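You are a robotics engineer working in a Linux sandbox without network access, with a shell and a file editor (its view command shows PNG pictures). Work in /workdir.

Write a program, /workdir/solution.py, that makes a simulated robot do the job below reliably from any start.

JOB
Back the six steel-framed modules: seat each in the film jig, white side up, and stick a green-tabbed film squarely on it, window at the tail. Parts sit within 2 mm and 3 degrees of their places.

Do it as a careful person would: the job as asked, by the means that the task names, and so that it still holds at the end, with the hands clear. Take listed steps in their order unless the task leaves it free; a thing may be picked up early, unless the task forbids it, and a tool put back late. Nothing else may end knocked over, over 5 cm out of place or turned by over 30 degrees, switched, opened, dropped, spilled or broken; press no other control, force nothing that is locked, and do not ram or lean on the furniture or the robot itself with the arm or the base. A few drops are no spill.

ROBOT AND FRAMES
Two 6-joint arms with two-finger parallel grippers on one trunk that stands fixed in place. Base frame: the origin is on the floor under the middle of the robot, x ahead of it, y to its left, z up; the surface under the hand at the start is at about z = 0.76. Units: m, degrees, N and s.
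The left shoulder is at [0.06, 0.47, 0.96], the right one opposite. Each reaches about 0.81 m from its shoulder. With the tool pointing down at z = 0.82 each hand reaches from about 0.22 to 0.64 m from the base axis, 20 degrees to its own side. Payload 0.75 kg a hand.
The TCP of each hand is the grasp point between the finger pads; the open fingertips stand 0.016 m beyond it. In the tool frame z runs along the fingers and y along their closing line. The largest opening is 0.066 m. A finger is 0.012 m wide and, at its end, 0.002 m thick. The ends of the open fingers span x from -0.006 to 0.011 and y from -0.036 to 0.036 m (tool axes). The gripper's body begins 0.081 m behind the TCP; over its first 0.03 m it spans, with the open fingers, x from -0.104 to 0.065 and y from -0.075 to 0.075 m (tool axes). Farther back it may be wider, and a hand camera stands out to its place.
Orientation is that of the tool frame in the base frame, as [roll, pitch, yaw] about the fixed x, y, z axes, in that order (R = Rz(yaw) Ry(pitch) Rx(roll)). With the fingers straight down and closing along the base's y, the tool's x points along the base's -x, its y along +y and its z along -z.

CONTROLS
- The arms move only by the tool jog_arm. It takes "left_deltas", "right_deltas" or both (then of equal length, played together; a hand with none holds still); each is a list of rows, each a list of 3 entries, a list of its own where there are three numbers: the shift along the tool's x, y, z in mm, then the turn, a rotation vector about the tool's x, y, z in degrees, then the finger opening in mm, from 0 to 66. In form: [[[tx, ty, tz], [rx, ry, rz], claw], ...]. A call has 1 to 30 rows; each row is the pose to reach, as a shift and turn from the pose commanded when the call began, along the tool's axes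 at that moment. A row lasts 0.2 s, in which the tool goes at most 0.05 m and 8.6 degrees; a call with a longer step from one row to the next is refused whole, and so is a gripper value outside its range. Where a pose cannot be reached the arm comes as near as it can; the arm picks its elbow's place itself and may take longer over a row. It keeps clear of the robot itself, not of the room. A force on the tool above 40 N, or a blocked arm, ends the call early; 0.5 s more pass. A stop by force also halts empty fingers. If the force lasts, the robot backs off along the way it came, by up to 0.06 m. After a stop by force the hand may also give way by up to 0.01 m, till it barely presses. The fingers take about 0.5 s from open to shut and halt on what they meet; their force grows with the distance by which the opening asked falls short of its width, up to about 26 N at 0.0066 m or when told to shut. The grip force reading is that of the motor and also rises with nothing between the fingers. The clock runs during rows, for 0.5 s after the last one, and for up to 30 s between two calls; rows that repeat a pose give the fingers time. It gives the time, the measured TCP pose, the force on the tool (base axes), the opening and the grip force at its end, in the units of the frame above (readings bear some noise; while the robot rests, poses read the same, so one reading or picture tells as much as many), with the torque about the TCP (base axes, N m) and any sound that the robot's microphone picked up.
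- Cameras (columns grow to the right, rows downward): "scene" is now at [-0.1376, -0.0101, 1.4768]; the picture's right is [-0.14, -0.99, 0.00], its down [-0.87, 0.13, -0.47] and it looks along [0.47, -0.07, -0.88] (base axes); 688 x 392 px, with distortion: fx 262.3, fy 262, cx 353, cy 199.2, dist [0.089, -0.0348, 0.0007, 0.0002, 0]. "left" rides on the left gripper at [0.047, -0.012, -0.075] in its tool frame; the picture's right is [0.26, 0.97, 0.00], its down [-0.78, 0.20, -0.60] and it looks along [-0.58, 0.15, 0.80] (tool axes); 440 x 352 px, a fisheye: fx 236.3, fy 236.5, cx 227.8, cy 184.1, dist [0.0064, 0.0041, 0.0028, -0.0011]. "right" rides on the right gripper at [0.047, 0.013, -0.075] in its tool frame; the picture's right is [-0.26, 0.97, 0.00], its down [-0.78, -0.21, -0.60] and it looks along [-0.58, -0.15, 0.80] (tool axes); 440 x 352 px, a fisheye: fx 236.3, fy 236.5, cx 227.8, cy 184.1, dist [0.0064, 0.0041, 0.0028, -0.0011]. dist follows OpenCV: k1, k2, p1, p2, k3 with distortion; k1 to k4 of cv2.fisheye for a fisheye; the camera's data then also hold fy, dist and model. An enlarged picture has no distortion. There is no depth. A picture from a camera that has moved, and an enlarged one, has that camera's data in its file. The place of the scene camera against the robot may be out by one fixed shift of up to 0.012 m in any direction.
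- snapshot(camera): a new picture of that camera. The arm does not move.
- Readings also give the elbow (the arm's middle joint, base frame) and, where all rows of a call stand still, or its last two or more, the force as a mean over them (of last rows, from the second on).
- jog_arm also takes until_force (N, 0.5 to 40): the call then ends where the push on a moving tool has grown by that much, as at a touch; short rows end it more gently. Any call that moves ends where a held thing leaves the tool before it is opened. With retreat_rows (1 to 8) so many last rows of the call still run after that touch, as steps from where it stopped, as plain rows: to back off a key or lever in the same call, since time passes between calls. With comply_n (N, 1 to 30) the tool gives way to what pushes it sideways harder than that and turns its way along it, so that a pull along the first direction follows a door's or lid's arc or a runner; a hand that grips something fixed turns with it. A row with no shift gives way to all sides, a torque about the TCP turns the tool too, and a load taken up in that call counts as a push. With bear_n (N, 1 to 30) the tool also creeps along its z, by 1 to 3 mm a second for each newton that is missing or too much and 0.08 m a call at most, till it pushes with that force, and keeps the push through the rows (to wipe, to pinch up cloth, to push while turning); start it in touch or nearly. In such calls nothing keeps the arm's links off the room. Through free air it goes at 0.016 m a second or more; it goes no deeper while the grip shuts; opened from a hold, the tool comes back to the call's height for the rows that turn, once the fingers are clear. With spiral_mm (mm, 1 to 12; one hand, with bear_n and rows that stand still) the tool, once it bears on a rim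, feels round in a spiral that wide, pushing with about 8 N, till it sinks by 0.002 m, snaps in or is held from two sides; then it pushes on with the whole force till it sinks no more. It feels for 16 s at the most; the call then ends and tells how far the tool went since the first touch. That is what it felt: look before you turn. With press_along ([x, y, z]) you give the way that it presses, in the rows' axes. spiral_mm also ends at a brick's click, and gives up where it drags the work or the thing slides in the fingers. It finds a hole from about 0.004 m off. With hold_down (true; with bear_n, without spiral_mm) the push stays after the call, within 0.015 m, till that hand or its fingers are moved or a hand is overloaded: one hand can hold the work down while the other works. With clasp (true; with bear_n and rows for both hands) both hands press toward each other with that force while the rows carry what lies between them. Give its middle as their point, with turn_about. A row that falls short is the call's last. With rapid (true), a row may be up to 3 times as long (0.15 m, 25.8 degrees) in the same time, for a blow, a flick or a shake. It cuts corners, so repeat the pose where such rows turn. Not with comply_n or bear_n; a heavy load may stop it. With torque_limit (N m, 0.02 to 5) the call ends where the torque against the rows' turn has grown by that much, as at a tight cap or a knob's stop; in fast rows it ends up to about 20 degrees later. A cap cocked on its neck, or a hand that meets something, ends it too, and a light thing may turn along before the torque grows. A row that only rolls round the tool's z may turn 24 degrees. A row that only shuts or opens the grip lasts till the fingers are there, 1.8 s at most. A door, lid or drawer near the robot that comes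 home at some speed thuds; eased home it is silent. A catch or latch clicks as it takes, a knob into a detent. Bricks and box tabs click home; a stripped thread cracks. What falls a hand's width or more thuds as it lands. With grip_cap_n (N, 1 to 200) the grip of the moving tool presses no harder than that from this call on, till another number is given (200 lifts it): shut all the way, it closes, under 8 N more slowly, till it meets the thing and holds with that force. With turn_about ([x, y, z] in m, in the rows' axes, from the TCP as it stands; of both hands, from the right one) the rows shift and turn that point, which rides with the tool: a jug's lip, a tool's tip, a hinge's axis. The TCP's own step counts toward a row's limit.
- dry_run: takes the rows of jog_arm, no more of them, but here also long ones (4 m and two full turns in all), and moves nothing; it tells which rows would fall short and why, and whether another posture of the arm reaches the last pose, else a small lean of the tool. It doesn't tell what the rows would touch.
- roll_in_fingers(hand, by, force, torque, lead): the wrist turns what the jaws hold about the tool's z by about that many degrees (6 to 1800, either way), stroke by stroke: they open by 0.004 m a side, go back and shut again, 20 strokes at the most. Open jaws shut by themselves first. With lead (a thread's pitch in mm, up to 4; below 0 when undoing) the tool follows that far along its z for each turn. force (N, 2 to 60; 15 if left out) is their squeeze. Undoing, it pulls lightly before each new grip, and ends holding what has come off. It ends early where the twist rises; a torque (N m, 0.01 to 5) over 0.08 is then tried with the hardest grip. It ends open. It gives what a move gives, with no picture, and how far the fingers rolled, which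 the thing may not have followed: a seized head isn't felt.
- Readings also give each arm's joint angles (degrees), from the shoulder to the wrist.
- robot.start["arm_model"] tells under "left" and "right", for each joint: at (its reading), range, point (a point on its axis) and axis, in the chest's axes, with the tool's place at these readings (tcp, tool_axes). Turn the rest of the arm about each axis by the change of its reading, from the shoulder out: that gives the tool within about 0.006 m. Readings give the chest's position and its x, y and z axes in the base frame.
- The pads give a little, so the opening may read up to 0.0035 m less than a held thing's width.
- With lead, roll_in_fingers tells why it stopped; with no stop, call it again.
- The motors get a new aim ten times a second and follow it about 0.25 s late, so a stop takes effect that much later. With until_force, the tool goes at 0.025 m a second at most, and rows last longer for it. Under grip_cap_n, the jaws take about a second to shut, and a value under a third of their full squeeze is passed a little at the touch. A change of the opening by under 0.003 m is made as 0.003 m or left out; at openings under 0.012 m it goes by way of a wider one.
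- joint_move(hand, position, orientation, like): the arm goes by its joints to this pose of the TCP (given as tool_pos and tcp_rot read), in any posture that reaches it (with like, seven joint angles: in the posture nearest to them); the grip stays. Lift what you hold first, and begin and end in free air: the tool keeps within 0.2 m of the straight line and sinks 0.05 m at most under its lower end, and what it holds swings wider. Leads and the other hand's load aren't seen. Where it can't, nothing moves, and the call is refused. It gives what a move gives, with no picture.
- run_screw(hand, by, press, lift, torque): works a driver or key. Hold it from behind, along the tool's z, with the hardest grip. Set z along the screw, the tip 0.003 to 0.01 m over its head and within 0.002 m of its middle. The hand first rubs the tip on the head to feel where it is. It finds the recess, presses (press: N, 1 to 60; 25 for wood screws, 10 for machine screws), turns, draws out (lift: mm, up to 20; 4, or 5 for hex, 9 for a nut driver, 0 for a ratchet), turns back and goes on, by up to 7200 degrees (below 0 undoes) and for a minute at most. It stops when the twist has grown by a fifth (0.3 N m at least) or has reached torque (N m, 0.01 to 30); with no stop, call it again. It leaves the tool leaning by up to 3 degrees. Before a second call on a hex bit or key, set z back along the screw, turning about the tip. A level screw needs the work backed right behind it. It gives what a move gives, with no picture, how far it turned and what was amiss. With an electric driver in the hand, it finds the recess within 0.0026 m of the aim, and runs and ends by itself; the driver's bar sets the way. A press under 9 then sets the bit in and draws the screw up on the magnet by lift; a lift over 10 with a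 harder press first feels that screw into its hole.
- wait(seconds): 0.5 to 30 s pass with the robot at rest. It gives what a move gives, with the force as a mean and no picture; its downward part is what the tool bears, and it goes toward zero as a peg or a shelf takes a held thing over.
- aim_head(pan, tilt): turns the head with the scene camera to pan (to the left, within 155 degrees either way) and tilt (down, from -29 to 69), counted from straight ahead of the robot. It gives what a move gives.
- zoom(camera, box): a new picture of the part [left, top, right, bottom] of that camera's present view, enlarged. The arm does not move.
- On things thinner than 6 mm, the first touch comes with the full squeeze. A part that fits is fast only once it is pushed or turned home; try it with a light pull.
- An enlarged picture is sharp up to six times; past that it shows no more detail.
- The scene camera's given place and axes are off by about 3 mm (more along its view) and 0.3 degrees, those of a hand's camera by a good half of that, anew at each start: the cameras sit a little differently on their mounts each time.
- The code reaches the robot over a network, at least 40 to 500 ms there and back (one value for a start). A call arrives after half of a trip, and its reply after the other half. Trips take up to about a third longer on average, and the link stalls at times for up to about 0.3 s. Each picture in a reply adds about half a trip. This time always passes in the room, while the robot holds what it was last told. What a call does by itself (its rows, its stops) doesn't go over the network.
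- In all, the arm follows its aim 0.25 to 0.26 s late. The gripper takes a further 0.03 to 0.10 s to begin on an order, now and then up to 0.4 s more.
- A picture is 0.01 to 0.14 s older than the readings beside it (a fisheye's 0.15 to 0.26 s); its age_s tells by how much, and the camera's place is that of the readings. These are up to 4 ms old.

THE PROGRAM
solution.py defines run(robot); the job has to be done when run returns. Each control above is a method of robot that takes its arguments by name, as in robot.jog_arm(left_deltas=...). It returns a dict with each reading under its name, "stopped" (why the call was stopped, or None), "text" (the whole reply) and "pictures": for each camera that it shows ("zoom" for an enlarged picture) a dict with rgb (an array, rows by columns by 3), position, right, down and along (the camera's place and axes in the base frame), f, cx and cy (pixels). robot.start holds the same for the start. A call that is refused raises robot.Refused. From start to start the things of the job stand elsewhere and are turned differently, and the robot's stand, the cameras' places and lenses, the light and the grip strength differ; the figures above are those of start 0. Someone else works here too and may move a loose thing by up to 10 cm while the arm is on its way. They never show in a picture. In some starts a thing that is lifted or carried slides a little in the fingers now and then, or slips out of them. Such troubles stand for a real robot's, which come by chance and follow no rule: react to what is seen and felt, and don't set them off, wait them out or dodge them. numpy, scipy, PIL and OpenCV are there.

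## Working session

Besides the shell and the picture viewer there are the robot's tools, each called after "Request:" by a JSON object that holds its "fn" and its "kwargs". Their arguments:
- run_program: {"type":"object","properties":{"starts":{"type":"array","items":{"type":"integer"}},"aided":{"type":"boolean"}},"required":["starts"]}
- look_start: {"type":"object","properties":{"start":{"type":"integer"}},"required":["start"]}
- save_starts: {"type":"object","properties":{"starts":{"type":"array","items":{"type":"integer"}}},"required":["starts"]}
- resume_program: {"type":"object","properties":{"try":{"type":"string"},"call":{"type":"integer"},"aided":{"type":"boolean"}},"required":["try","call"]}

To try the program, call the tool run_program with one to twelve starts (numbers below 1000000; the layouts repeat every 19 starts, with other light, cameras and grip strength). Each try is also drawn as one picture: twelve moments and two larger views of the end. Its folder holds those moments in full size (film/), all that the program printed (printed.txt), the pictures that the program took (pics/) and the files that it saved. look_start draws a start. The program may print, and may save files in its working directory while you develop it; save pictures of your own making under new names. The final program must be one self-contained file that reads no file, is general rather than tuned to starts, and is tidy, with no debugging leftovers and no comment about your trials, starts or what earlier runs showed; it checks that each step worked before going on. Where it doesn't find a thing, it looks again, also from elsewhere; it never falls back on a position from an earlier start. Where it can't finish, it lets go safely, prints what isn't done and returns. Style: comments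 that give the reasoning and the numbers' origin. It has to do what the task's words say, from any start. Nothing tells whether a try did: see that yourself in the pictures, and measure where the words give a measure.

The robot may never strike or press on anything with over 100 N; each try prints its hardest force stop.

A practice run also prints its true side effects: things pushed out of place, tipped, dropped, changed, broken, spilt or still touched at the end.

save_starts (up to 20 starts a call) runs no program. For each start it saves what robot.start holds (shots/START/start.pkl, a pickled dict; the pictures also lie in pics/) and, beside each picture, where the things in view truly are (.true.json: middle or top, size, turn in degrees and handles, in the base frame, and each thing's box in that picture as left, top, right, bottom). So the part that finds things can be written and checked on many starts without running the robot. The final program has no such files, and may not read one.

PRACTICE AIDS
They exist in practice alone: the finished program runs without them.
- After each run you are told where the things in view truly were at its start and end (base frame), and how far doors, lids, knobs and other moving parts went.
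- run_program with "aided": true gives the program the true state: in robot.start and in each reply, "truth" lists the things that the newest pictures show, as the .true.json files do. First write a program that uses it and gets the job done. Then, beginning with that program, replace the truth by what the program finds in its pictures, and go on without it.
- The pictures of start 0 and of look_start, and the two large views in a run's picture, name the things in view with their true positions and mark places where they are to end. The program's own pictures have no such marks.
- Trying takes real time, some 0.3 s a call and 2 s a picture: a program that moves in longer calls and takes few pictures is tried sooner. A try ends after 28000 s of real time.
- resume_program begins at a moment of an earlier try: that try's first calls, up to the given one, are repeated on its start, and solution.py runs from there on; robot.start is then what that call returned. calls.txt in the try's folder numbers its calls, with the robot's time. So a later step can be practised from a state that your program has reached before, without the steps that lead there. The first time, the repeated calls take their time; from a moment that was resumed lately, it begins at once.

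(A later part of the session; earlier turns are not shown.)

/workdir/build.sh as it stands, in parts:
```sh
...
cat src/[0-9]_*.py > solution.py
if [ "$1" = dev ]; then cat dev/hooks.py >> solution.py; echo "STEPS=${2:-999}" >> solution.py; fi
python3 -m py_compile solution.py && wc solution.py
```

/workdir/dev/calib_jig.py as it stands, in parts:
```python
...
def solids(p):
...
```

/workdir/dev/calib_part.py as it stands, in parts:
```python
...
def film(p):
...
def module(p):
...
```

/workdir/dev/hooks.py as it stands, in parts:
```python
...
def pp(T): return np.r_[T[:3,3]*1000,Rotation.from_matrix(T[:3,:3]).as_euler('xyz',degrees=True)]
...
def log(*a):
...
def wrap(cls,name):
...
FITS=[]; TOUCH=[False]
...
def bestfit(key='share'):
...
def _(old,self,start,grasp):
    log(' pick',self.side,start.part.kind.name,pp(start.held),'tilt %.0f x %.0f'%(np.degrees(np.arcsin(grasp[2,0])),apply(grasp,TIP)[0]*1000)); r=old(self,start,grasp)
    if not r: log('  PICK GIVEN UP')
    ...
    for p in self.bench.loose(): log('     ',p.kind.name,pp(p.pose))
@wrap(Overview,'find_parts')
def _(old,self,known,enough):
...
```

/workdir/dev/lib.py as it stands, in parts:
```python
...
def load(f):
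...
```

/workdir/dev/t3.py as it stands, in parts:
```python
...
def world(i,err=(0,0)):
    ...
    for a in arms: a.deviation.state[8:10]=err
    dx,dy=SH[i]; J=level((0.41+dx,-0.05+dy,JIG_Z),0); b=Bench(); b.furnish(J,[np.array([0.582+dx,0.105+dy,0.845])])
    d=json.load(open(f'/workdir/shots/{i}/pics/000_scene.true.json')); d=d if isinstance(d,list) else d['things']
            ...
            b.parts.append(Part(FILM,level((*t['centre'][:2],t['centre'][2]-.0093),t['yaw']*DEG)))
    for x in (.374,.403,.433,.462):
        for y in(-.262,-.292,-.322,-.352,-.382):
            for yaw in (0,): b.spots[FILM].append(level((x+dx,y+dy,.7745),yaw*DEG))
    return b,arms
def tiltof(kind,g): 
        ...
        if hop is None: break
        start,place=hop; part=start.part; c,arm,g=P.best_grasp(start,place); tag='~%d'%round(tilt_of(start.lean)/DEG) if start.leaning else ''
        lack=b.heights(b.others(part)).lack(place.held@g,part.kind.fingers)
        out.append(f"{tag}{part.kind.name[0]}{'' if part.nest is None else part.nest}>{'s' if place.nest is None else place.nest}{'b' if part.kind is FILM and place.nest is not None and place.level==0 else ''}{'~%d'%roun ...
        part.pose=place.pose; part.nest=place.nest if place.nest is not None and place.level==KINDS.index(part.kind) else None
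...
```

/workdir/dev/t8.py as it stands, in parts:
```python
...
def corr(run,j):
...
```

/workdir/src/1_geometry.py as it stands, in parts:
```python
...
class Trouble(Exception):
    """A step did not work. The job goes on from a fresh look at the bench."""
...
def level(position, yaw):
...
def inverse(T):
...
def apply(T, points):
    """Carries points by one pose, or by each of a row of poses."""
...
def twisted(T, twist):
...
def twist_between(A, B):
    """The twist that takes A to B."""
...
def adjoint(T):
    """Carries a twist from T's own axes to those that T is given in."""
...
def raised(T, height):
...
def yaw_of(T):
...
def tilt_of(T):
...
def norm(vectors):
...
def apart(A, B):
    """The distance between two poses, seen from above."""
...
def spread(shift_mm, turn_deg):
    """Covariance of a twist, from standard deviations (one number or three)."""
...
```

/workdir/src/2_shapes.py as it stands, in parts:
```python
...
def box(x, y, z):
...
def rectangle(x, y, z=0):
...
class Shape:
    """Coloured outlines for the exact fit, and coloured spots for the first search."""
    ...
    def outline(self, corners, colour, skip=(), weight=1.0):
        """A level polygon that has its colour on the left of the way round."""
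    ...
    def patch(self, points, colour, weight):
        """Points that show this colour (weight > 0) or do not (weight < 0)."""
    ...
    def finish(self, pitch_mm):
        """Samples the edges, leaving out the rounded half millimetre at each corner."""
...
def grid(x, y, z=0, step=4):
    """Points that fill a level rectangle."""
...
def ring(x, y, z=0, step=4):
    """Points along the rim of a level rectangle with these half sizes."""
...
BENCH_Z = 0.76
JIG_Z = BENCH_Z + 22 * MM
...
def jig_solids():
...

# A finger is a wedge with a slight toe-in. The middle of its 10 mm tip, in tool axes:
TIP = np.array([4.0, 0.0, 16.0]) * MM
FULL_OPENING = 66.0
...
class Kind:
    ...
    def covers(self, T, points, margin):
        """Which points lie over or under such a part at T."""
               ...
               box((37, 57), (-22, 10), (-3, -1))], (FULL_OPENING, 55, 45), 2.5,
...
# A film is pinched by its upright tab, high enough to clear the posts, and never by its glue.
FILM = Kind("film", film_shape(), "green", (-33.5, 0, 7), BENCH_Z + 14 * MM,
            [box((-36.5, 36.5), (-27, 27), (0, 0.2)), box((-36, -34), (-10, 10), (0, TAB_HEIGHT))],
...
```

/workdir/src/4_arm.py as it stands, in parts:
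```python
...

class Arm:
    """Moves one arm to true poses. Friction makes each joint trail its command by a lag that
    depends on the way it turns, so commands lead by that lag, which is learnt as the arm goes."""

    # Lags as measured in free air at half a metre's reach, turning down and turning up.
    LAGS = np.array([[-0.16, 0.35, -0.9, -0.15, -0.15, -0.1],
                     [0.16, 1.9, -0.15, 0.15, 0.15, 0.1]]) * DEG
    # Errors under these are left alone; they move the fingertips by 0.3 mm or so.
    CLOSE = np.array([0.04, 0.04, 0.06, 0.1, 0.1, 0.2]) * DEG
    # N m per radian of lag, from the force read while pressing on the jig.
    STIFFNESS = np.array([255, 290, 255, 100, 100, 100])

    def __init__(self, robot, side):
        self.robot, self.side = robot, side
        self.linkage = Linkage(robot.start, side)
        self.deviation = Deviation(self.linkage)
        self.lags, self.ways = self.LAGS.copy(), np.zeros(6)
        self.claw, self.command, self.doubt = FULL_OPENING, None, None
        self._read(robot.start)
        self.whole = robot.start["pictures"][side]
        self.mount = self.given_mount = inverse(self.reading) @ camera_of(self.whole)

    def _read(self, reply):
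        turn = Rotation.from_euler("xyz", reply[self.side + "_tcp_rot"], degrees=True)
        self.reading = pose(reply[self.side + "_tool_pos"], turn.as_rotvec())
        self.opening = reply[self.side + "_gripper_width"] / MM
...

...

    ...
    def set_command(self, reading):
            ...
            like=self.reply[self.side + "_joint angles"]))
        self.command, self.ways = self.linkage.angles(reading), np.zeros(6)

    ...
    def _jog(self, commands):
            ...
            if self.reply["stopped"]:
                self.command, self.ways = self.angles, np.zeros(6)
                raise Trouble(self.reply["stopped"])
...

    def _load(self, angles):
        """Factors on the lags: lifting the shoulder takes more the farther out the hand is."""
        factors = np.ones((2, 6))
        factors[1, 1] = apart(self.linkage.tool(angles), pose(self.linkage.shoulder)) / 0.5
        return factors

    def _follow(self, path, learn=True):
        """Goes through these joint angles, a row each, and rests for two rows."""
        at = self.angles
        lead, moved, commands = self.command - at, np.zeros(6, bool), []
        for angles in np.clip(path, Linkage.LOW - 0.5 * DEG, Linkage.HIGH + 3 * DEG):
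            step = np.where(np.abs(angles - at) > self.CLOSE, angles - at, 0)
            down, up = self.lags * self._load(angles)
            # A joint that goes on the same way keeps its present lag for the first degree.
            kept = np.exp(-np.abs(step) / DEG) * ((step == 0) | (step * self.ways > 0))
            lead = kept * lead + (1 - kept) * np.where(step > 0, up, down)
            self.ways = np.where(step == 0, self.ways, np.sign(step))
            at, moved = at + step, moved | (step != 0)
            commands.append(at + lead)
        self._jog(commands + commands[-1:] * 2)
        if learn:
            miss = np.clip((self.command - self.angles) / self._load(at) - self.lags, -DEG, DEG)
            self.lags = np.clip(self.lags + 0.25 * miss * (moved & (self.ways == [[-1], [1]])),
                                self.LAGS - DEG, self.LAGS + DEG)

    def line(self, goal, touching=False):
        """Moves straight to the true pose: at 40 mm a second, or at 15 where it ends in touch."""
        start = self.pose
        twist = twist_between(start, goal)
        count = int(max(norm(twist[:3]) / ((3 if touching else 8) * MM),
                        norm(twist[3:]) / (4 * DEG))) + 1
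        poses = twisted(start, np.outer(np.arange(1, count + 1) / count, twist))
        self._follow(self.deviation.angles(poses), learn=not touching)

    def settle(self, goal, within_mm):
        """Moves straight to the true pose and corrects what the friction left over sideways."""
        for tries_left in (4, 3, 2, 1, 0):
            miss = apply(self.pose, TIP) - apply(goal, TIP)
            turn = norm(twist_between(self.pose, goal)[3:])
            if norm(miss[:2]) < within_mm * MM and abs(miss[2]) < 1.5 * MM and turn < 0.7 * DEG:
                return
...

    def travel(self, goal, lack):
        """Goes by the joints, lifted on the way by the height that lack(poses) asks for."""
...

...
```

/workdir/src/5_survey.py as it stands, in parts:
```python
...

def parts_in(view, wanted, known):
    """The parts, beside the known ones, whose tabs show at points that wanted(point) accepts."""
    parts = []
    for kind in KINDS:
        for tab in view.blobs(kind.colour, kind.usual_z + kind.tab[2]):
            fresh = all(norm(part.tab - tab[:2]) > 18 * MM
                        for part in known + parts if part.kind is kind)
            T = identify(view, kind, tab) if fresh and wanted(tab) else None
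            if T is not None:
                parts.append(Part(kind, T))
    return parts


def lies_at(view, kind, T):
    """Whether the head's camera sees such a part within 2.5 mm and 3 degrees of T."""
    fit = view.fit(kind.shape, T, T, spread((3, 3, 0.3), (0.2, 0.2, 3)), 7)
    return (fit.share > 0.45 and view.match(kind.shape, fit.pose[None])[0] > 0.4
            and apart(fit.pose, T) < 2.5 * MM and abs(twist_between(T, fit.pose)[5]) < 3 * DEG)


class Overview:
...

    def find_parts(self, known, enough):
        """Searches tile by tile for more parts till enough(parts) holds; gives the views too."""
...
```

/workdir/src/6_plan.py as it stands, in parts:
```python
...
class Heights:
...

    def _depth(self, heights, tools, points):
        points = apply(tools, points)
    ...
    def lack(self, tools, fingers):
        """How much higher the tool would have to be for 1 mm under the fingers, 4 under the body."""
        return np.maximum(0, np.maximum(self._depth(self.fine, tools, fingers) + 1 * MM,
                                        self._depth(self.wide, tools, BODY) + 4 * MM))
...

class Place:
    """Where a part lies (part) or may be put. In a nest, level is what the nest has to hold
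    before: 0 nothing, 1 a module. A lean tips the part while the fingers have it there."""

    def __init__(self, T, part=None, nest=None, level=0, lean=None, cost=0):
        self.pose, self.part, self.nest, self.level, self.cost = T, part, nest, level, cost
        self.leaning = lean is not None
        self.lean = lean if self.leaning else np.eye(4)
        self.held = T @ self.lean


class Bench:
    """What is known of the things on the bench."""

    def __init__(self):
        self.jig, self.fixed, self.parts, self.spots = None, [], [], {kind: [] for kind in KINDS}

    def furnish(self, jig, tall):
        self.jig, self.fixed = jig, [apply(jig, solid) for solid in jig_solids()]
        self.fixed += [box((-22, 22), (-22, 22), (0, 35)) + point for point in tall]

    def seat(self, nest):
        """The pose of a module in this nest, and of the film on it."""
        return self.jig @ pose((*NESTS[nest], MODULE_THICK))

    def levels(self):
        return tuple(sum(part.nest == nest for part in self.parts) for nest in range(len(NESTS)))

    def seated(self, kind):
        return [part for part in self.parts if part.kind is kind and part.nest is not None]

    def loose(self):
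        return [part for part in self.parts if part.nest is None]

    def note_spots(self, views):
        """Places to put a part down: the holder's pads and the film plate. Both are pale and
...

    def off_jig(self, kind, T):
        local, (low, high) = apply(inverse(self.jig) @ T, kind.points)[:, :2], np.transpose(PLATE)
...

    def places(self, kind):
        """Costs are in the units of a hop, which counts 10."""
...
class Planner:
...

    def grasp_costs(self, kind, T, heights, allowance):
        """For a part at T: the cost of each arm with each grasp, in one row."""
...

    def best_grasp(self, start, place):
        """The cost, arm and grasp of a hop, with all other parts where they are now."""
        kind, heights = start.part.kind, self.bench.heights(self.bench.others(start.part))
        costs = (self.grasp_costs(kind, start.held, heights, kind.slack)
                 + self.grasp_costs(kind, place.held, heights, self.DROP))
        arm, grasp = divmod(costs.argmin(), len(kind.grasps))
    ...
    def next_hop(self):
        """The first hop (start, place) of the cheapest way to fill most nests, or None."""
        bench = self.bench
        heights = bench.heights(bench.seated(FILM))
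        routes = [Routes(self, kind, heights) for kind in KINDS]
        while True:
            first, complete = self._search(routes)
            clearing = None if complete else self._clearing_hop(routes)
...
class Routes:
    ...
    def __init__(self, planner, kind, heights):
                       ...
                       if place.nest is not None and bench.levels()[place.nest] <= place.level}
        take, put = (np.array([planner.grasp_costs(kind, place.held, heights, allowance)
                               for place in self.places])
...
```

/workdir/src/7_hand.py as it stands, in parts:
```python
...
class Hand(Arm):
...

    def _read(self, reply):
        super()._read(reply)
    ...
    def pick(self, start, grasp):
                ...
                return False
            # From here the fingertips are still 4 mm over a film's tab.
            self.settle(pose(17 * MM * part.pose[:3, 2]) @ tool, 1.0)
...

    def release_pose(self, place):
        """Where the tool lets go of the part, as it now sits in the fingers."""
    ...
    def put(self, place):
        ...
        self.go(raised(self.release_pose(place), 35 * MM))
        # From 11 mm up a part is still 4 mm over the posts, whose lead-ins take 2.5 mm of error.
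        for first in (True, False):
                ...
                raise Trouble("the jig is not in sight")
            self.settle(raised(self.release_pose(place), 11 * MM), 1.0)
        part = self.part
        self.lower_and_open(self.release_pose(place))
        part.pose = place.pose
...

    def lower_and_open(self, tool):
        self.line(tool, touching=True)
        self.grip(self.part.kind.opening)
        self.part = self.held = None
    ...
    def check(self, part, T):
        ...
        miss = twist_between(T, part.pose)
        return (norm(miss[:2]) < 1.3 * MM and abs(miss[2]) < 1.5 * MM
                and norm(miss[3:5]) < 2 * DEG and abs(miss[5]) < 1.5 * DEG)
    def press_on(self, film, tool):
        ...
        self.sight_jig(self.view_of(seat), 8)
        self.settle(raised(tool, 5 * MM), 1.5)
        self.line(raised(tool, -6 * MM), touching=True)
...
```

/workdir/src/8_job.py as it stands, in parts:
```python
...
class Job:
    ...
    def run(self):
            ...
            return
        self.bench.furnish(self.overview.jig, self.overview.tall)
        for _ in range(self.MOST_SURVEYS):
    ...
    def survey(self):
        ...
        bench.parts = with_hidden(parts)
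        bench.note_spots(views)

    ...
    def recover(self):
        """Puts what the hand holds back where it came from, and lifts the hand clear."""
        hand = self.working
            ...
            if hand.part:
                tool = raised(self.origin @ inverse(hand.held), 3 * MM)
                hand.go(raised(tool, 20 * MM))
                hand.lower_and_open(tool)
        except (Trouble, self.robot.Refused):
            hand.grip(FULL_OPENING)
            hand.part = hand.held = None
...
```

```bash
cd /workdir; grep -E " pick|put|CHECK|TROUBLE" runs/023_start3/log.txt | cut -c1-100 | head -24; grep -E "^(56[0-9]|57[0-5]) " runs/023_start3/calls.txt | grep zoom; python3 - <<'E'
import sys; sys.path.insert(0,'/workdir/dev')
from t8 import *
J,C=corr('023_start3',(.354,.058))
for n in range(560,580):
    try: c=load(f'runs/023_start3/pics/{n}_zoom')
    except Exception: continue
    if c['rgb'].shape[1]<500 and c['position'][2]<1.3: continue
    v=View(c); v.camera=C@v.camera; print(n,[(b[:2]*1000).round() for b in v.blobs('blue',.7773)])
E
```

```text
  43.8  pick left module [ 409.7  264.8  779.3   -0.     0.1 -179.1] tilt 10 x 2
  64.8  put 4 0 [406.8  57.7 785.    0.    0.    0. ]
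  91.2   CHECK False [-0.5 -3.2  0.3 -9.5 -0.6  2.9]
  91.2  pick left module [406.3  54.5 785.3  -9.5  -0.4   3. ] tilt -0 x 2
 118.2  put 4 0 [406.8  57.7 785.    0.    0.    0. ]
 137.8   CHECK True [ 0.2 -0.3  0.3  1.  -0.   0.1]
 137.8  pick left module [282.6 260.7 780.6   0.6  -0.    4. ] tilt -0 x 2
 158.6  put 0 0 [300.8 -30.3 785.    0.    0.    0. ]
 181.2   CHECK True [-0.3 -0.2  0.3  1.2  0.   0.2]
 181.2  pick left module [408.7 349.9 777.3  -0.1   0.3 178.2] tilt 10 x 2
 199.2  put 5 0 [406.7 145.7 785.    0.    0.    0. ]
 221.7   CHECK True [-0.4  0.3  0.4  0.3 -0.2  0. ]
 221.7  pick left module [282.2 346.3 777.4   1.2   0.1  -0.4] tilt 20 x 2
 249.5  put 1 0 [300.8  57.7 785.    0.    0.    0. ]
 270.7   CHECK True [-0.   0.3  0.4  0.3 -0.3 -0.1]
 270.7  pick left module [279.8 430.9 777.    0.6   0.3  -1.6] tilt 20 x 2
 291.1  put 2 0 [300.7 145.7 785.    0.    0.    0. ]
 308.5   CHECK True [-0.3 -0.1  0.5  0.6 -0.3  0.1]
 308.5  pick left module [ 406.3  433.9  777.3   -0.2   -0.1 -177.7] tilt 20 x 8
 331.8  put 3 0 [406.8 -30.3 785.    0.    0.    0. ]
 351.0 TROUBLE <run_path>.Trouble: the left hand does not get to its place
 380.2  pick right module [300.8  58.  785.4   0.3  -0.3  -0.1] tilt -0 x 2
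 407.1  put 3 0 [406.8 -30.3 785.    0.    0.    0. ]
 424.7   CHECK False [ 1.7  1.7  3.7 -7.  -6.3  0.9]
569 639.2 s zoom
570 639.5 s zoom
571 640.3 s zoom
572 640.6 s zoom
```

```bash
cd /workdir; awk '($1>=64 && $1<=92) || ($1>=407 && $1<=425)' runs/023_start3/log.txt | cut -c1-140
```

```text
  64.8       line   [ 0.  -0.5 -1.3] turn 0.2 F [ 1.3 -1.8 -6.4]
  64.8     held 0.70 970 m0.85 w 53.8 28.5 slip [-0.6  0.2  1.2 -0.   0.   0.1] 
  64.8  put 4 0 [406.8  57.7 785.    0.    0.    0. ]
  76.4       travel left [ 401.9   57.6  829.  -179.9   -9.7    0.3] [ 0.3 -0.5 -1.5] q [-53.8  36.7  59.6   9.6  60.1 121.9]
  76.4     held 0.65 912 m0.81 w 53.8 28.0 slip [ 1.1 -0.2  2.   0.3 -0.9 -0.2] o010
  76.4     jig True 0.85 1590 tip moved [-2.1  2.2 -0.3] [ 0.1  0.1 -0.2] o011
  78.4       line   [-1.3 -0.  -0.3] turn 0.3 F [-0.3  1.   3.2]
  79.7       line   [ 0.6 -0.7 -0.6] turn 0.3 F [-6.3  9.8  1.7]
  79.7     held 0.66 898 m0.76 w 53.8 28.7 slip [ 0.   0.1 -0.4 -0.9 -0.2 -0. ] 
  79.7     jig True 0.81 1485 tip moved [-0.  -0.2  0. ] [0.1 0.1 0. ] o012
  81.4       line   [-0.8  0.9  0.1] turn 0.1 F [-1.7  3.8  1.9]
  82.7       line   [-0.6  0.3  0.5] turn 0.2 F [-7.5  9.9  0.6]
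  84.7       line T [ 2.6 -3.4  6.8] turn 1.0 F [-4.1  5.4  8.6]
  87.0       grip 66.0 65.9 0.0 F [ 0.6 -1.6 -0.2]
  89.3       line T [ 0.  -0.2  1.5] turn 0.3 F [ 7.1 -8.6 -5. ]
  91.2       line   [-0.6  0.6  0.3] turn 0.3 F [-0.1 -1.4 -5.7]
  91.2     jig True 0.79 1320 tip moved [-0.3  0.1 -0.3] [0.1 0.  0. ] o013
  91.2     sight module 0.60 1008 m0.86 off [-0.5 -3.2  0.3 -9.5 -0.6  2.9] now [406.3  54.5 785.3  -9.5  -0.4   3. ] tip moved [0. 0. 0.] o
  91.2   CHECK False [-0.5 -3.2  0.3 -9.5 -0.6  2.9]
  91.2  pick left module [406.3  54.5 785.3  -9.5  -0.4   3. ] tilt -0 x 2
 407.1       line   [-0.7 -1.3 -2.8] turn 0.2 F [ 0.9  0.7 -6.2]
 407.1     held 0.65 809 m0.69 w 53.8 28.1 slip [-1.2  0.4  1.   0.3 -0.3  0.1] 
 407.1  put 3 0 [406.8 -30.3 785.    0.    0.    0. ]
 410.7       travel right [405.1 -31.1 826.3 179.4   0.3   0.1] [ 0.   0.1 -0.1] q [  52.6   28.8   44.6   -3.    73.1 -130.6]
 410.7     held 0.58 727 m0.66 w 53.8 27.8 slip [-0.  -0.1  0.   0.4  0.3  0.1] 
 410.7     jig True 0.83 964 tip moved [-2.3 -1.2 -0.7] [ 0.4 -0.2  0.1] o059
 412.7       line   [-4.2 -4.2 -5.3] turn 1.1 F [-3.6 -4.9  2.3]
 414.1       line   [0.6 0.7 0.3] turn 0.3 F [-6.1 -8.1  2. ]
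 414.1     held 0.67 836 m0.73 w 53.8 28.0 slip [-0.   0.1 -0.  -0.3 -0.2 -0. ] 
 414.1     jig True 0.83 990 tip moved [-0.4  0.2  0.3] [-0.  0.  0.] o060
 415.7       line   [-0.2  1.  -0.3] turn 0.4 F [12.4 15.7 -3.9]
 417.0       line   [-0.3  0.7  0.9] turn 0.2 F [ -9.7 -14.2   0.8]
 419.0       line T [1.2 1.2 5.4] turn 0.4 F [1.6 2.9 9.7]
 420.9       grip 66.0 65.9 0.1 F [-0.6  1.3  2.1]
 422.8       line T [ 0.4 -0.9 -1.7] turn 0.3 F [ 0.  -0.3 -5.9]
 424.7       line   [0.8 1.2 0.5] turn 0.5 F [ 3.9  5.6 -5.1]
 424.7     jig True 0.79 1217 tip moved [ 0.  -0.1 -0.1] [ 0. -0.  0.] o061
 424.7     sight module 0.62 979 m0.89 off [ 1.7  1.7  3.7 -7.  -6.3  0.9] now [408.5 -28.6 788.7  -7.1  -6.2   1.3] tip moved [0. 0. 0.] o0
 424.7   CHECK False [ 1.7  1.7  3.7 -7.  -6.3  0.9]
 424.7  pick right module [408.5 -28.6 788.7  -7.1  -6.2   1.3] tilt -0 x 2
```

```bash
cd /workdir; cat > dev/exp9.py <<'E'
np.set_printoptions(linewidth=250,precision=2,suppress=True)
def run(robot):
    A=Arm(robot,'right'); B=Arm(robot,'left'); B.set_command(pose((0.3,0.45,1.03))@DOWN)
    A.set_command(pose((0.43,-0.15,0.87))@DOWN); print(A.angles/DEG,A.reply['right_joint angles'])
    for j,k,st,n in((0,0,.07,12),(1,1,.15,22),(2,3,.15,18),(4,5,.1,12)):
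        c0=A.command.copy(); q0=A.angles
        for sg in(1,-1):
            out=[]
            for i in range(n):
                c=A.command.copy(); c[j]+=sg*st*DEG; A._jog([c]*2)
                out.append(((c-c0)[j]/DEG,(A.angles-q0)[j]/DEG,A.reply['right_joint angles'][k]))
            o=np.array(out); print('j',j,sg,'lag0',(c0-q0)[j]/DEG); print(o[:,0]); print(o[:,1]); print(o[:,2])
E
cat src/[1-4]_*.py dev/exp9.py > solution.py
```

```text
(no output)
```

Request:
{"fn": "run_program", "kwargs": {"starts": [3], "aided": true}}

```text
start 3: the program ran to its end; ended at 145 s after 258 calls; force stops 0; side effects: none; picture: runs/025_start3/film.png
truly, at the start (base frame, m): steel-framed module middle [0.295, 0.415, 0.779], turned -2.0 degrees; green-tabbed film middle [0.274, -0.124, 0.783], turned -169.0 degrees; steel-framed module middle [0.297, 0.331, 0.779], turned 0.0 degrees; green-tabbed film middle [0.287, -0.258, 0.784], turned -12.0 degrees; steel-framed module middle [0.3, 0.248, 0.779], turned 4.0 degrees; green-tabbed film middle [0.277, -0.345, 0.783], turned 175.0 degrees; steel-framed module middle [0.401, 0.43, 0.779], turned -178.0 degrees; green-tabbed film middle [0.412, -0.159, 0.784], turned 0.0 degrees; steel-framed module middle [0.404, 0.347, 0.779], turned 178.0 degrees; green-tabbed film middle [0.412, -0.222, 0.784], turned 0.0 degrees; steel-framed module middle [0.406, 0.263, 0.779], turned -179.0 degrees; green-tabbed film middle [0.4, -0.33, 0.782], turned 5.0 degrees; tweezer leaf middle [0.532, 0.072, 0.767], turned to 5.0 degrees (shut 5.0, open 0.0); plastic tweezers middle [0.532, 0.078, 0.762], turned 90.0 degrees; gel pick-up stick middle [0.532, 0.205, 0.822], turned 90.0 degrees; module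 holder middle [0.351, 0.339, 0.768], turned -88.0 degrees
truly, at the end (base frame, m): steel-framed module middle [0.295, 0.415, 0.779], turned -2.0 degrees; green-tabbed film middle [0.274, -0.124, 0.783], turned -169.0 degrees; steel-framed module middle [0.297, 0.331, 0.779], turned 0.0 degrees; green-tabbed film middle [0.287, -0.258, 0.784], turned -12.0 degrees; steel-framed module middle [0.3, 0.248, 0.779], turned 4.0 degrees; green-tabbed film middle [0.277, -0.345, 0.783], turned 175.0 degrees; steel-framed module middle [0.401, 0.43, 0.779], turned -178.0 degrees; green-tabbed film middle [0.412, -0.159, 0.784], turned 0.0 degrees; steel-framed module middle [0.404, 0.347, 0.779], turned 178.0 degrees; green-tabbed film middle [0.412, -0.222, 0.784], turned 0.0 degrees; steel-framed module middle [0.406, 0.263, 0.779], turned -179.0 degrees; green-tabbed film middle [0.4, -0.33, 0.782], turned 5.0 degrees; fresh backing film middle [0.542, -0.306, 0.761], turned 93.0 degrees; fresh backing film middle [0.596, -0.304, 0.761], turned 93.0 degrees; display module middle [0.658, -0.19, 0.77], turned 92.0 degrees; display module middle [0.642, -0.071, 0.77], turned -89.0 degrees
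truly, parts that move: tweezer leaf turns from 5 (shut) to 0 (open) degrees: 5 at the start, 5 to 5 on the way, 5 at the end
[40.69 44.38 68.2  -0.02 68.45 40.88] [40.7, 34.4, 0.0, 79.4, 0.0, 68.4, 40.8]
j 0 1 lag0 0.17479919630320104
[0.07 0.14 0.21 0.28 0.35 0.42 0.49 0.56 0.63 0.7  0.77 0.84]
[-0.02  0.01  0.13  0.2   0.32  0.3   0.56  0.56  0.72  0.79  0.83  0.99]
[40.7 40.7 40.8 40.9 41.  41.  41.3 41.3 41.4 41.4 41.5 41.6]
j 0 -1 lag0 0.17479919630320104
[0.77 0.7  0.63 0.56 0.49 0.42 0.35 0.28 0.21 0.14 0.07 0.  ]
[0.99 1.   1.   0.98 0.96 0.85 0.78 0.64 0.59 0.57 0.51 0.33]
[41.6 41.6 41.6 41.6 41.6 41.5 41.5 41.3 41.3 41.2 41.2 41. ]
j 1 1 lag0 1.5448669948645888
[0.15 0.3  0.45 0.6  0.75 0.9  1.05 1.2  1.35 1.5  1.65 1.8  1.95 2.1  2.25 2.4  2.55 2.7  2.85 3.   3.15 3.3 ]
[0.06 0.14 0.13 0.14 0.17 0.28 0.31 0.35 0.84 0.88 1.13 1.33 1.56 1.63 1.84 1.86 2.11 2.12 2.21 2.25 2.88 2.92]
[33.9 33.8 33.8 33.8 33.7 33.6 33.6 33.6 33.1 33.  32.7 32.6 32.3 32.3 32.1 32.1 31.8 31.8 31.7 31.6 31.  31. ]
j 1 -1 lag0 1.5448669948645888
[3.15 3.   2.85 2.7  2.55 2.4  2.25 2.1  1.95 1.8  1.65 1.5  1.35 1.2  1.05 0.9  0.75 0.6  0.45 0.3  0.15 0.  ]
[2.93 2.94 2.97 2.96 2.98 2.98 2.92 2.97 2.95 2.95 2.95 2.53 2.43 2.37 2.36 1.94 1.9  1.83 1.75 1.73 1.26 1.15]
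[31.  30.9 30.9 30.9 30.9 30.9 30.9 30.9 30.9 31.  31.  31.4 31.5 31.5 31.5 32.  32.  32.1 32.1 32.1 32.6 32.7]
j 2 1 lag0 -0.6067604171439831
[0.15 0.3  0.45 0.6  0.75 0.9  1.05 1.2  1.35 1.5  1.65 1.8  1.95 2.1  2.25 2.4  2.55 2.7 ]
[-0.02 -0.11  0.01  0.11  0.29  0.46  0.53  0.74  0.98  1.04  1.1   1.5   1.65  1.7   1.79  1.74  1.87  1.93]
[80.1 80.1 80.1 80.2 80.5 80.6 80.7 80.9 81.2 81.2 81.2 81.7 81.8 81.8 82.  82.  82.  82.1]
j 2 -1 lag0 -0.6067604171439831
[2.55 2.4  2.25 2.1  1.95 1.8  1.65 1.5  1.35 1.2  1.05 0.9  0.75 0.6  0.45 0.3  0.15 0.  ]
[1.97 1.84 1.87 1.89 1.78 1.81 1.3  1.25 1.18 1.22 1.08 0.72 0.48 0.49 0.46 0.36 0.18 0.13]
[82.1 82.1 82.1 82.1 81.9 81.9 81.5 81.5 81.4 81.3 81.2 80.9 80.7 80.6 80.6 80.6 80.3 80.3]
j 4 1 lag0 -0.07410718102798822
[0.1 0.2 0.3 0.4 0.5 0.6 0.7 0.8 0.9 1.  1.1 1.2]
[ 0.05 -0.03 -0.01  0.14  0.16  0.16  0.73  0.76  0.77  0.87  0.88  1.39]
[68.2 68.2 68.2 68.3 68.3 68.3 69.  69.  69.  69.  69.1 69.6]
j 4 -1 lag0 -0.07410718102798822
[1.1 1.  0.9 0.8 0.7 0.6 0.5 0.4 0.3 0.2 0.1 0. ]
[1.43 0.78 0.77 0.75 0.77 0.74 0.75 0.76 0.12 0.07 0.03 0.03]
[69.6 69.1 69.  69.  69.  69.  69.  68.9 68.3 68.3 68.3 68.3]
```

```bash
cd /workdir; cp -r src old/src_0730; python3 - <<'E'
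import re
def sub(f,a,b,n=1):
    s=open(f).read(); assert s.count(a)>=1,(f,a); assert n!=1 or s.count(a)==1,(f,a,s.count(a)); open(f,'w').write(s.replace(a,b))
def between(f,a,b,new):
    s=open(f).read(); i=s.index(a); j=s.index(b,i); open(f,'w').write(s[:i]+new+s[j:])
f='src/4_arm.py'
between(f,'class Arm:','    def _read','''class Arm:
    """Moves one arm to true poses. Friction makes each joint trail its command by a lag that
    depends on the way it turns, so commands lead by that lag, which is learnt as the arm goes."""

    # Lags as measured in free air at half a metre's reach, turning down and turning up.
    LAGS = np.array([[-0.16, 0.38, -0.72, -0.12, -0.17, -0.15],
                     [0.14, 2.0, -0.02, 0.12, 0.17, 0.15]]) * DEG
    # Errors under these are left alone; they move the fingertips by 0.3 mm or so.
    CLOSE = np.array([0.04, 0.04, 0.06, 0.1, 0.1, 0.2]) * DEG
    # What a short move may leave wrong, in the base's axes: the fingertips' shift, then turn.
    LEEWAY = np.array([0.3 * MM, 0.3 * MM, 2.5 * MM, 1.0 * DEG, 1.0 * DEG, 0.5 * DEG])
    # N m per radian of lag, from the force read while pressing on the jig.
    STIFFNESS = np.array([255, 290, 255, 100, 100, 100])

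    def __init__(self, robot, side):
        self.robot, self.side = robot, side
        self.linkage = Linkage(robot.start, side)
        self.deviation = Deviation(self.linkage)
        self.lags, self.lags_seen = self.LAGS.copy(), np.full((2, 6), 3.0)
        self.claw, self.command, self.doubt = FULL_OPENING, None, None
        self._read(robot.start)
        self.whole = robot.start["pictures"][side]
        self.mount = self.given_mount = inverse(self.reading) @ camera_of(self.whole)

''')
sub(f,"self.command, self.ways = self.linkage.angles(reading), np.zeros(6)","self.command = self.linkage.angles(reading)")
sub(f,"self.command, self.ways = self.angles, np.zeros(6)","self.command = self.angles")
between(f,'    def _load','    def travel','''    def _load(self, angles):
        """Factors on the lags: the shoulder's grow with the hand's distance from it."""
        reach, factors = apart(self.linkage.tool(angles), pose(self.linkage.shoulder)), np.ones((2, 6))
        factors[:, 1] = reach / 0.5, (reach + 0.125) / 0.625
        return factors

    def _follow(self, path, learn=True):
        """Goes through these joint angles, a row each, and rests for two rows. A joint that
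        is to stay put is led midway between its lags, where friction holds it best."""
        at, ways, commands = self.angles, np.zeros(6), []
        for angles in np.clip(path, Linkage.LOW - 0.5 * DEG, Linkage.HIGH + 3 * DEG):
            step = np.where(np.abs(angles - at) > self.CLOSE, angles - at, 0)
            at, ways = at + step, np.where(step == 0, ways, np.sign(step))
            down, up = self.lags * self._load(angles)
            commands.append(at + (up + down) / 2 + ways * (up - down) / 2)
        self._jog(commands + commands[-1:] * 2)
        if learn:
            # A running mean over the last dozen moves or so.
            shown = ways == [[-1], [1]]
            self.lags_seen = np.minimum(self.lags_seen + shown, 12)
            miss = (self.command - self.angles) / self._load(at) - self.lags
            self.lags += shown * np.clip(miss, -0.8 * DEG, 0.8 * DEG) / self.lags_seen

    def _aim(self, goal):
        """The joint angles for a true pose close by. The joints come to rest in steps of some
        0.6 degrees, up to 5 mm at the fingertips. So shoulder, elbow and forearm stay put
        where the other joints can make up for them within the leeway."""
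        exact, options = self.deviation.angles(goal), []
        effect = (np.kron(np.eye(2), goal[:3, :3]) @ adjoint(pose(-TIP))
                  @ self.linkage.jacobian(exact) / self.LEEWAY[:, None])
        for choice in itertools.product((False, True), repeat=3):
            moving = np.array([True, *choice, True, True])
            change = np.where(moving, 0, self.angles - exact)
            change[moving] = np.linalg.lstsq(effect[:, moving], -effect @ change, rcond=None)[0]
            options.append((norm(effect @ change) ** 2 + np.dot(choice, (1, 1.5, 0.3)), change))
        return exact + min(options, key=lambda option: option[0])[1]

    def line(self, goal, touching=False):
        """Moves straight to the true pose: at 40 mm a second, or at 15 where it may touch.
        Up to 40 mm, turning the joints evenly is straight enough."""
        start = self.pose
        twist = twist_between(start, goal)
        count = int(max(norm(twist[:3]) / ((3 if touching else 8) * MM),
                        norm(twist[3:]) / (4 * DEG))) + 1
        shares = np.arange(1, count + 1)[:, None] / count
        path = (self.angles + shares * (self._aim(goal) - self.angles) if norm(twist[:3]) < 40 * MM
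                else self.deviation.angles(twisted(start, shares * twist)))
        self._follow(path, learn=not touching)

    def miss(self, goal):
        return apply(self.pose, TIP) - apply(goal, TIP)

    def settle(self, goal, touching=False):
        """Moves straight to the true pose, and corrects twice what friction or a touch left
        over. The joints' steps allow about 1.5 mm sideways and 4 mm in height."""
        for _ in range(3):
            miss, turn = self.miss(goal), norm(twist_between(self.pose, goal)[3:])
            if norm(miss[:2]) < 1.5 * MM and abs(miss[2]) < 4 * MM and turn < 1.5 * DEG:
                return
            self.line(goal, touching)
        if norm(self.miss(goal)) > 9 * MM:
            raise Trouble(f"the {self.side} hand does not get to its place")

''')

f='src/2_shapes.py'
sub(f,'''# A finger is a wedge''','''# The film plate has its origin on the pale liner, 14 mm over the bench. A clamp bar, 3 mm high,
# runs along each of its two ends.
LINER_Z = BENCH_Z + 14 * MM
LINER_HALF, BAR_WIDTH = np.array([100.5, 99.5]), 10.0


def liner_shape():
    shape, (x, y) = Shape(), LINER_HALF
    inner = x - BAR_WIDTH
    shape.outline(rectangle((-inner, inner), (4 - y, y - 4)), "light", skip=(1, 3))
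    shape.outline(rectangle((inner, x), (-y, y), 3), "light", skip=(3,))
    shape.outline(rectangle((-x, -inner), (-y, y), 3), "light", skip=(1,))
    shape.patch(ring(inner - 4, y - 10, 0, 12), "light", 1.0)
    shape.patch(ring(x + 6, y + 6, 0, 12), "light", -1.0)
    return shape.finish(2.0)


LINER = liner_shape()


def from_bars(points):
    """How far points, given in the liner's axes, lie beside the nearer bar; below zero under it."""
    middle, half = (LINER_HALF[0] - BAR_WIDTH / 2, 0), (BAR_WIDTH / 2, LINER_HALF[1])
    beyond = np.abs(np.abs(points[..., :2]) - np.array(middle) * MM) - np.array(half) * MM
    return norm(np.maximum(beyond, 0)) + np.minimum(beyond.max(axis=-1), 0)


# A finger is a wedge''')
sub(f,'''(-33.5, 0, 7), BENCH_Z + 14 * MM,''','''(-33.5, 0, 7), LINER_Z,''')

f='src/5_survey.py'
between(f,'def parts_in','def lies_at','''def parts_in(view, wanted, known):
    """The parts, beside the known ones, whose tabs show at points that wanted(point) accepts."""
    parts = []

    def fresh(kind, tab):
        return all(norm(part.tab - tab[:2]) > 18 * MM
                   for part in known + parts if part.kind is kind)

    for kind in KINDS:
        for tab in view.blobs(kind.colour, kind.usual_z + kind.tab[2]):
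            T = identify(view, kind, tab) if fresh(kind, tab) and wanted(tab) else None
            if T is not None and fresh(kind, apply(T, kind.tab)):
                parts.append(Part(kind, T))
    return parts


''')
sub(f,'''    def find_parts(self''','''    def find_liner(self):
        """The pose of the film plate, or None. It stands beside the jig and square to it."""
        wide = self.look(self.jig[:2, 3], np.array([0.25, 0.5]))
        guesses = shifts(raised(self.jig, LINER_Z - JIG_Z), 0.42, 7 * MM)
        rough = wide.search(LINER, guesses[apart(guesses, self.jig) > 0.2],
                            spread((2, 2, 0), (0, 0, 2)))
        fit = self.look(rough[:2, 3], np.array([0.14, 0.14])).fit(
            LINER, rough, rough, spread((10, 10, 0.3), (0.1, 0.1, 3)))
        return fit.pose if fit.share > 0.35 else None

    def find_parts(self''')

f='src/6_plan.py'
between(f,'class Place:','    def seat(','''class Place:
    """Where a part lies (part) or may be put. In a nest, level is what the nest has to hold
    before: 0 nothing, 1 a module. A lean tips the part while the fingers have it there,
    and a slide is the shift by which it is drawn out before it is lifted."""

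    def __init__(self, T, part=None, nest=None, level=0, lean=None, slide=None, cost=0):
        self.pose, self.part, self.nest, self.level, self.cost = T, part, nest, level, cost
        self.leaning, self.slide = lean is not None, slide
        self.lean = lean if self.leaning else np.eye(4)
        self.held = T @ self.lean
        self.stops = [self.held] if slide is None else [pose(share * slide) @ self.held
                                                        for share in (0, 0.5, 1)]


class Bench:
    """What is known of the things on the bench."""

    def __init__(self):
        self.jig = self.liner = None
        self.fixed, self.parts, self.spots = [], [], {kind: [] for kind in KINDS}

    def set_jig(self, jig, tall):
        self.jig, self.fixed = jig, [apply(jig, solid) for solid in jig_solids()]
        self.fixed += [box((-22, 22), (-22, 22), (0, 35)) + point for point in tall]

    def set_liner(self, liner):
        """Films may be put down anywhere on the liner, 10 mm or more from its bars."""
        self.liner = liner
        self.fixed.append(apply(liner, box(*np.outer(LINER_HALF, (-1, 1)), (-14, 0))))
        self.spots[FILM] = [liner @ level(np.array(point) * MM, yaw * DEG) for yaw in (0, 90, -90)
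                            for point in grid((-44, 44), (-58, 58), 0.5, 35)]

''')
between(f,'    def note_spots','    def off_jig','''    def note_pads(self, views):
        """Modules may be put down on the holder's pale pads. Level modules that lie on them show
        where these are, and how high; a pad that is not seen again is given up."""
        def pale(point):
            return (max(view.share("light", point[None]) for view in views) > 0.5
                    or any(part.kind.covers(part.pose, point, 2 * MM) for part in self.loose()))

        lying = [part.pose for part in self.loose() if part.kind is MODULE
                 and tilt_of(part.pose) < 4 * DEG and self.off_jig(MODULE, part.pose)
                 and abs(part.pose[2, 3] - MODULE.usual_z) < 6 * MM]
        pads = [T for T in self.spots[MODULE][::2] if pale(T[:3, 3])]
        pads += [level((*T[:2, 3], np.median(lying, axis=0)[2, 3]), yaw_of(T))
                 for T in lying if all(apart(T, pad) > 30 * MM for pad in pads)]
        self.spots[MODULE] = [pad @ level((0, 0, 0), yaw) for pad in pads for yaw in (0, np.pi)]

''')
between(f,'    def places(self','        for nest in range','''    def pinned(self, film):
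        """Whether the film runs under a clamp bar; the head's camera is good to 3 mm in this."""
        if self.liner is None:
            return False
        points = apply(inverse(self.liner) @ film.pose, FILM.points)
        return ((from_bars(points) < 3 * MM) & (np.abs(points[:, 2]) < 5 * MM)).any()

    def slides(self, film):
        """The level shifts that draw a pinned film out, each with a cost. That takes some 10 N,
        which the arm trails by 10 mm, so they end 15 mm from the bars. The tab can't pass under
        a bar, nor the film through what stands higher; other films should not be shoved."""
        heights, others = self.heights([]), [part for part in self.loose() if part is not film]
        to_liner, tab = inverse(self.liner), FILM.solids[1]
        points = apply(film.pose, FILM.points)
        clamped = points[from_bars(apply(to_liner, points)) < 3 * MM].mean(axis=0)
        slides = []
        for angle in yaw_of(self.liner) + np.arange(0, 360, 15) * DEG:
            way = np.array([np.cos(angle), np.sin(angle), 0])
            poses = pose(np.outer(np.arange(0, 180, 5) * MM, way)) @ film.pose
            free = from_bars(apply(to_liner @ poses, FILM.points)).min(axis=1) > 15 * MM
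            poses = poses[:free.argmax() + 1]
            gaps = from_bars(apply(to_liner @ poses, tab)).min(axis=1)
            depths = heights.depth(heights.fine, poses, FILM.points)
            if (free.any() and gaps.min() > min(gaps[0], 4 * MM) - 0.5 * MM
                    and depths.max() < max(depths[0], 4 * MM) + MM):
                swept, slide = apply(poses, FILM.points), poses[-1, :3, 3] - poses[0, :3, 3]
                shoved = sum(part.kind.covers(part.pose, swept, 0).any() for part in others)
                # A pull that passes beside the clamped patch twists the tab in the fingers.
                lever = abs(np.cross(way, clamped - apply(film.pose, FILM.tab))[2])
                slides.append((slide, norm(slide) / 0.025 + lever / 0.015 + 20 * shoved))
        return slides

    def ways_to_take(self, part):
        if part.kind is MODULE:
            return [Place(part.pose, part)]
        if self.pinned(part):
            return [Place(part.pose, part, lean=lean, slide=slide, cost=cost + 2 * extra)
                    for slide, cost in sorted(self.slides(part), key=lambda slide: slide[1])[:8]
                    for lean, extra in [(None, 0)] + FILM_LEANS[1::2]]
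        return [Place(part.pose, part, lean=lean, cost=cost)
                for lean, cost in [(None, 0)] + FILM_LEANS]

    def places(self, kind):
        """Costs are in the units of a hop, which counts 10."""
        places = [place for part in self.loose() if part.kind is kind and not self.on_top_of(part)
                  for place in self.ways_to_take(part)] + [Place(T) for T in self.spots[kind]]
''')
sub(f,'self._depth(','self.depth(',0); sub(f,'def _depth(','def depth(')
between(f,'    def grasp_costs(self','    def best_grasp','''    def grasp_costs(self, kind, place, heights, allowance):
        """For a part at this place: the cost of each arm with each grasp, in one row."""
        return np.concatenate([np.max([self.tool_costs(arm, T @ kind.grasps, heights, kind.fingers,
                                                       allowance) for T in place.stops], axis=0)
                               + kind.grasp_costs / 2 for arm in self.arms])

''')
sub(f,'self.grasp_costs(kind, start.held,','self.grasp_costs(kind, start,')
sub(f,'self.grasp_costs(kind, place.held, heights, self.DROP','self.grasp_costs(kind, place, heights, self.DROP')
sub(f,'planner.grasp_costs(kind, place.held,','planner.grasp_costs(kind, place,')

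f='src/7_hand.py'
between(f,'''            # From here the fingertips are still 4 mm''','    def release_pose','''            # From here the fingertips are still 6 mm over a film's tab.
            self.settle(pose(19 * MM * part.pose[:3, 2]) @ tool)
        self.descend(tool)
        self.part, self.held = part, inverse(self.pose) @ part.pose @ start.lean
        part.nest, part.pressed = None, False
        self.grip(kind.squeeze)
        if start.slide is not None:
            self.settle(pose(start.slide) @ self.pose, touching=True)
        self.lift()
        self.sight_held(self.view_of(self.pose @ self.held))
        return True

    def descend(self, tool):
        """A hand that stays 3 mm high has met a post; aiming anew takes it off sideways."""
        for _ in range(3):
            self.line(tool, touching=True)
            if self.miss(tool)[2] < 3 * MM:
                break

    def lift(self):
        """A trial of 12 mm pulls with some 15 N at most. What does not come is let go again."""
        down = self.pose
        self.line(raised(down, 12 * MM), touching=True)
        if self.miss(down)[2] < 4.5 * MM:
            name = self.part.kind.name
            self.lower_and_open(down)
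            raise Trouble(f"a {name} is held fast")
        self.rise(15)

''')
sub(f,"# From 11 mm up a part is still 4 mm over","# From 13 mm up a part is still 6 mm over")
sub(f,"11 * MM), 1.0)","13 * MM))")
sub(f,"self.lower_and_open(self.release_pose(place))","self.lower_and_open(raised(self.release_pose(place), -1 * MM))")
sub(f,'''    def lower_and_open(self, tool):
        self.line(tool, touching=True)
''','''    def put_aside(self, origin):
        """Puts what the fingers hold down on the nearest free spot, or else where it came from."""
        kind = self.part.kind
        spots = [origin] + [T for T in self.bench.spots[kind]
                            if set(self.bench.overlapping(kind, T)) <= {self.part}]
        tools = np.array(spots) @ inverse(self.held)
        costs = apart(tools, self.pose) / 0.03 + norm(twist_between(self.pose, tools)[:, 3:]) / 0.3
        tool = self.usable(self.part, tools, costs + 10 * (np.arange(len(spots)) == 0), Planner.DROP)
        tool = raised(tools[0], 3 * MM) if tool is None else tool
        self.go(raised(tool, 25 * MM))
        self.lower_and_open(tool)

    def lower_and_open(self, tool):
        self.descend(tool)
''')
sub(f,"norm(miss[:2]) < 1.3 * MM","norm(miss[:2]) < 1.7 * MM")
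sub(f,"self.settle(raised(tool, 5 * MM), 1.5)","self.settle(raised(tool, 5 * MM))")

f='src/8_job.py'
sub(f,"self.bench.furnish(self.overview.jig, self.overview.tall)","self.bench.set_jig(self.overview.jig, self.overview.tall)")
sub(f,'''        bench = self.bench
        view = self.overview.look_at_jig''','''        bench = self.bench
        liner = self.overview.find_liner() if bench.liner is None else None
        if liner is not None:
            bench.set_liner(liner)
        view = self.overview.look_at_jig''')
sub(f,"bench.note_spots(views)","bench.note_pads(views)")
between(f,'''                tool = raised(self.origin''','''        except (Trouble, self.robot.Refused):
            hand.grip''','''                hand.put_aside(self.origin)
''')
sub(f,"Puts what the hand holds back where it came from, and lifts","Puts down what the hand holds, and lifts")

f='dev/t3.py'
sub(f,"b.furnish(J,[np.array([0.582+dx,0.105+dy,0.845])])","b.set_jig(J,[np.array([0.582+dx,0.105+dy,0.845])]); b.set_liner(level((0.4183+dx,-0.322+dy,LINER_Z),0))")
between(f,"    for x in (.374","    return b,arms","")
sub(f,"if start.leaning else ''\n","if start.leaning else ''\n        if start.slide is not None: tag+='[%d,%d c%d]'%(*(start.slide[:2]*1000),start.cost)\n")
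f='dev/hooks.py'
sub(f,"apply(grasp,TIP)[0]*1000));","apply(grasp,TIP)[0]*1000),'' if start.slide is None else 'slide %s'%(start.slide[:2]*1000),'lean' if start.leaning else '');")
sub(f,"@wrap(Overview,'find_parts')","""@wrap(Overview,'find_liner')
def _(old,self):
    FITS.clear(); r=old(self); sh,f=bestfit(); log('LINER',r is not None,'%.2f'%f.share,pp(inverse(self.jig)@f.pose)); return r
@wrap(Overview,'find_parts')""")
E
time python3 dev/t3.py 0,0 0 3 7 9
```

```text
0 12 12 hops 15 18s m>5L10x2 m>2L10x2 m2>4R10x2 m>1L10x2 m>2L10x2 m2>3R10x2 m>2L10x2 [-106,-28 c5]f>1R10 m2>0R10x2 m>2L10x2 f>4R10 f>5R27 f>0R20 [72,19 c3]f>2R20 [56,-32 c3]f>3R20
3 12 11 hops 11 13s m>4L10x2 m>0L0x2 m>5L10x2 m>1L10x2 m>2L20x2 m>3L27x8 f>3R10 f>0R10 f>4R20 [21,-21 c1]f>2R27 [57,15 c3]f>1R20
7 12 12 hops 14 13s m>2L10x2 m>5L10x2 m>1L0x2 m>4L20x8 ~18[-70,-70 c73]f>sR10 m>3L40x8+1r2 [-21,21 c1]f>2L20 m>0L-10x2 f>5L45 f>3R40 f>sR10 f>4L45 f>1R34 f>0R20
9 12 12 hops 15 19s m>1L27x8 m>2L0x2 m2>4R27x8 m>2L10x2 m2>3R27x8 m>2L0x2 m>5L20x8 [21,12 c1]f>1R10 m2>0R27x8 m>2L0x2 f>4R20 f>5R27 f>3R10 [70,0 c3]f>2R20 [72,19 c3]f>0R20
real	1m4.237s
user	1m3.574s
sys	0m0.415s
```

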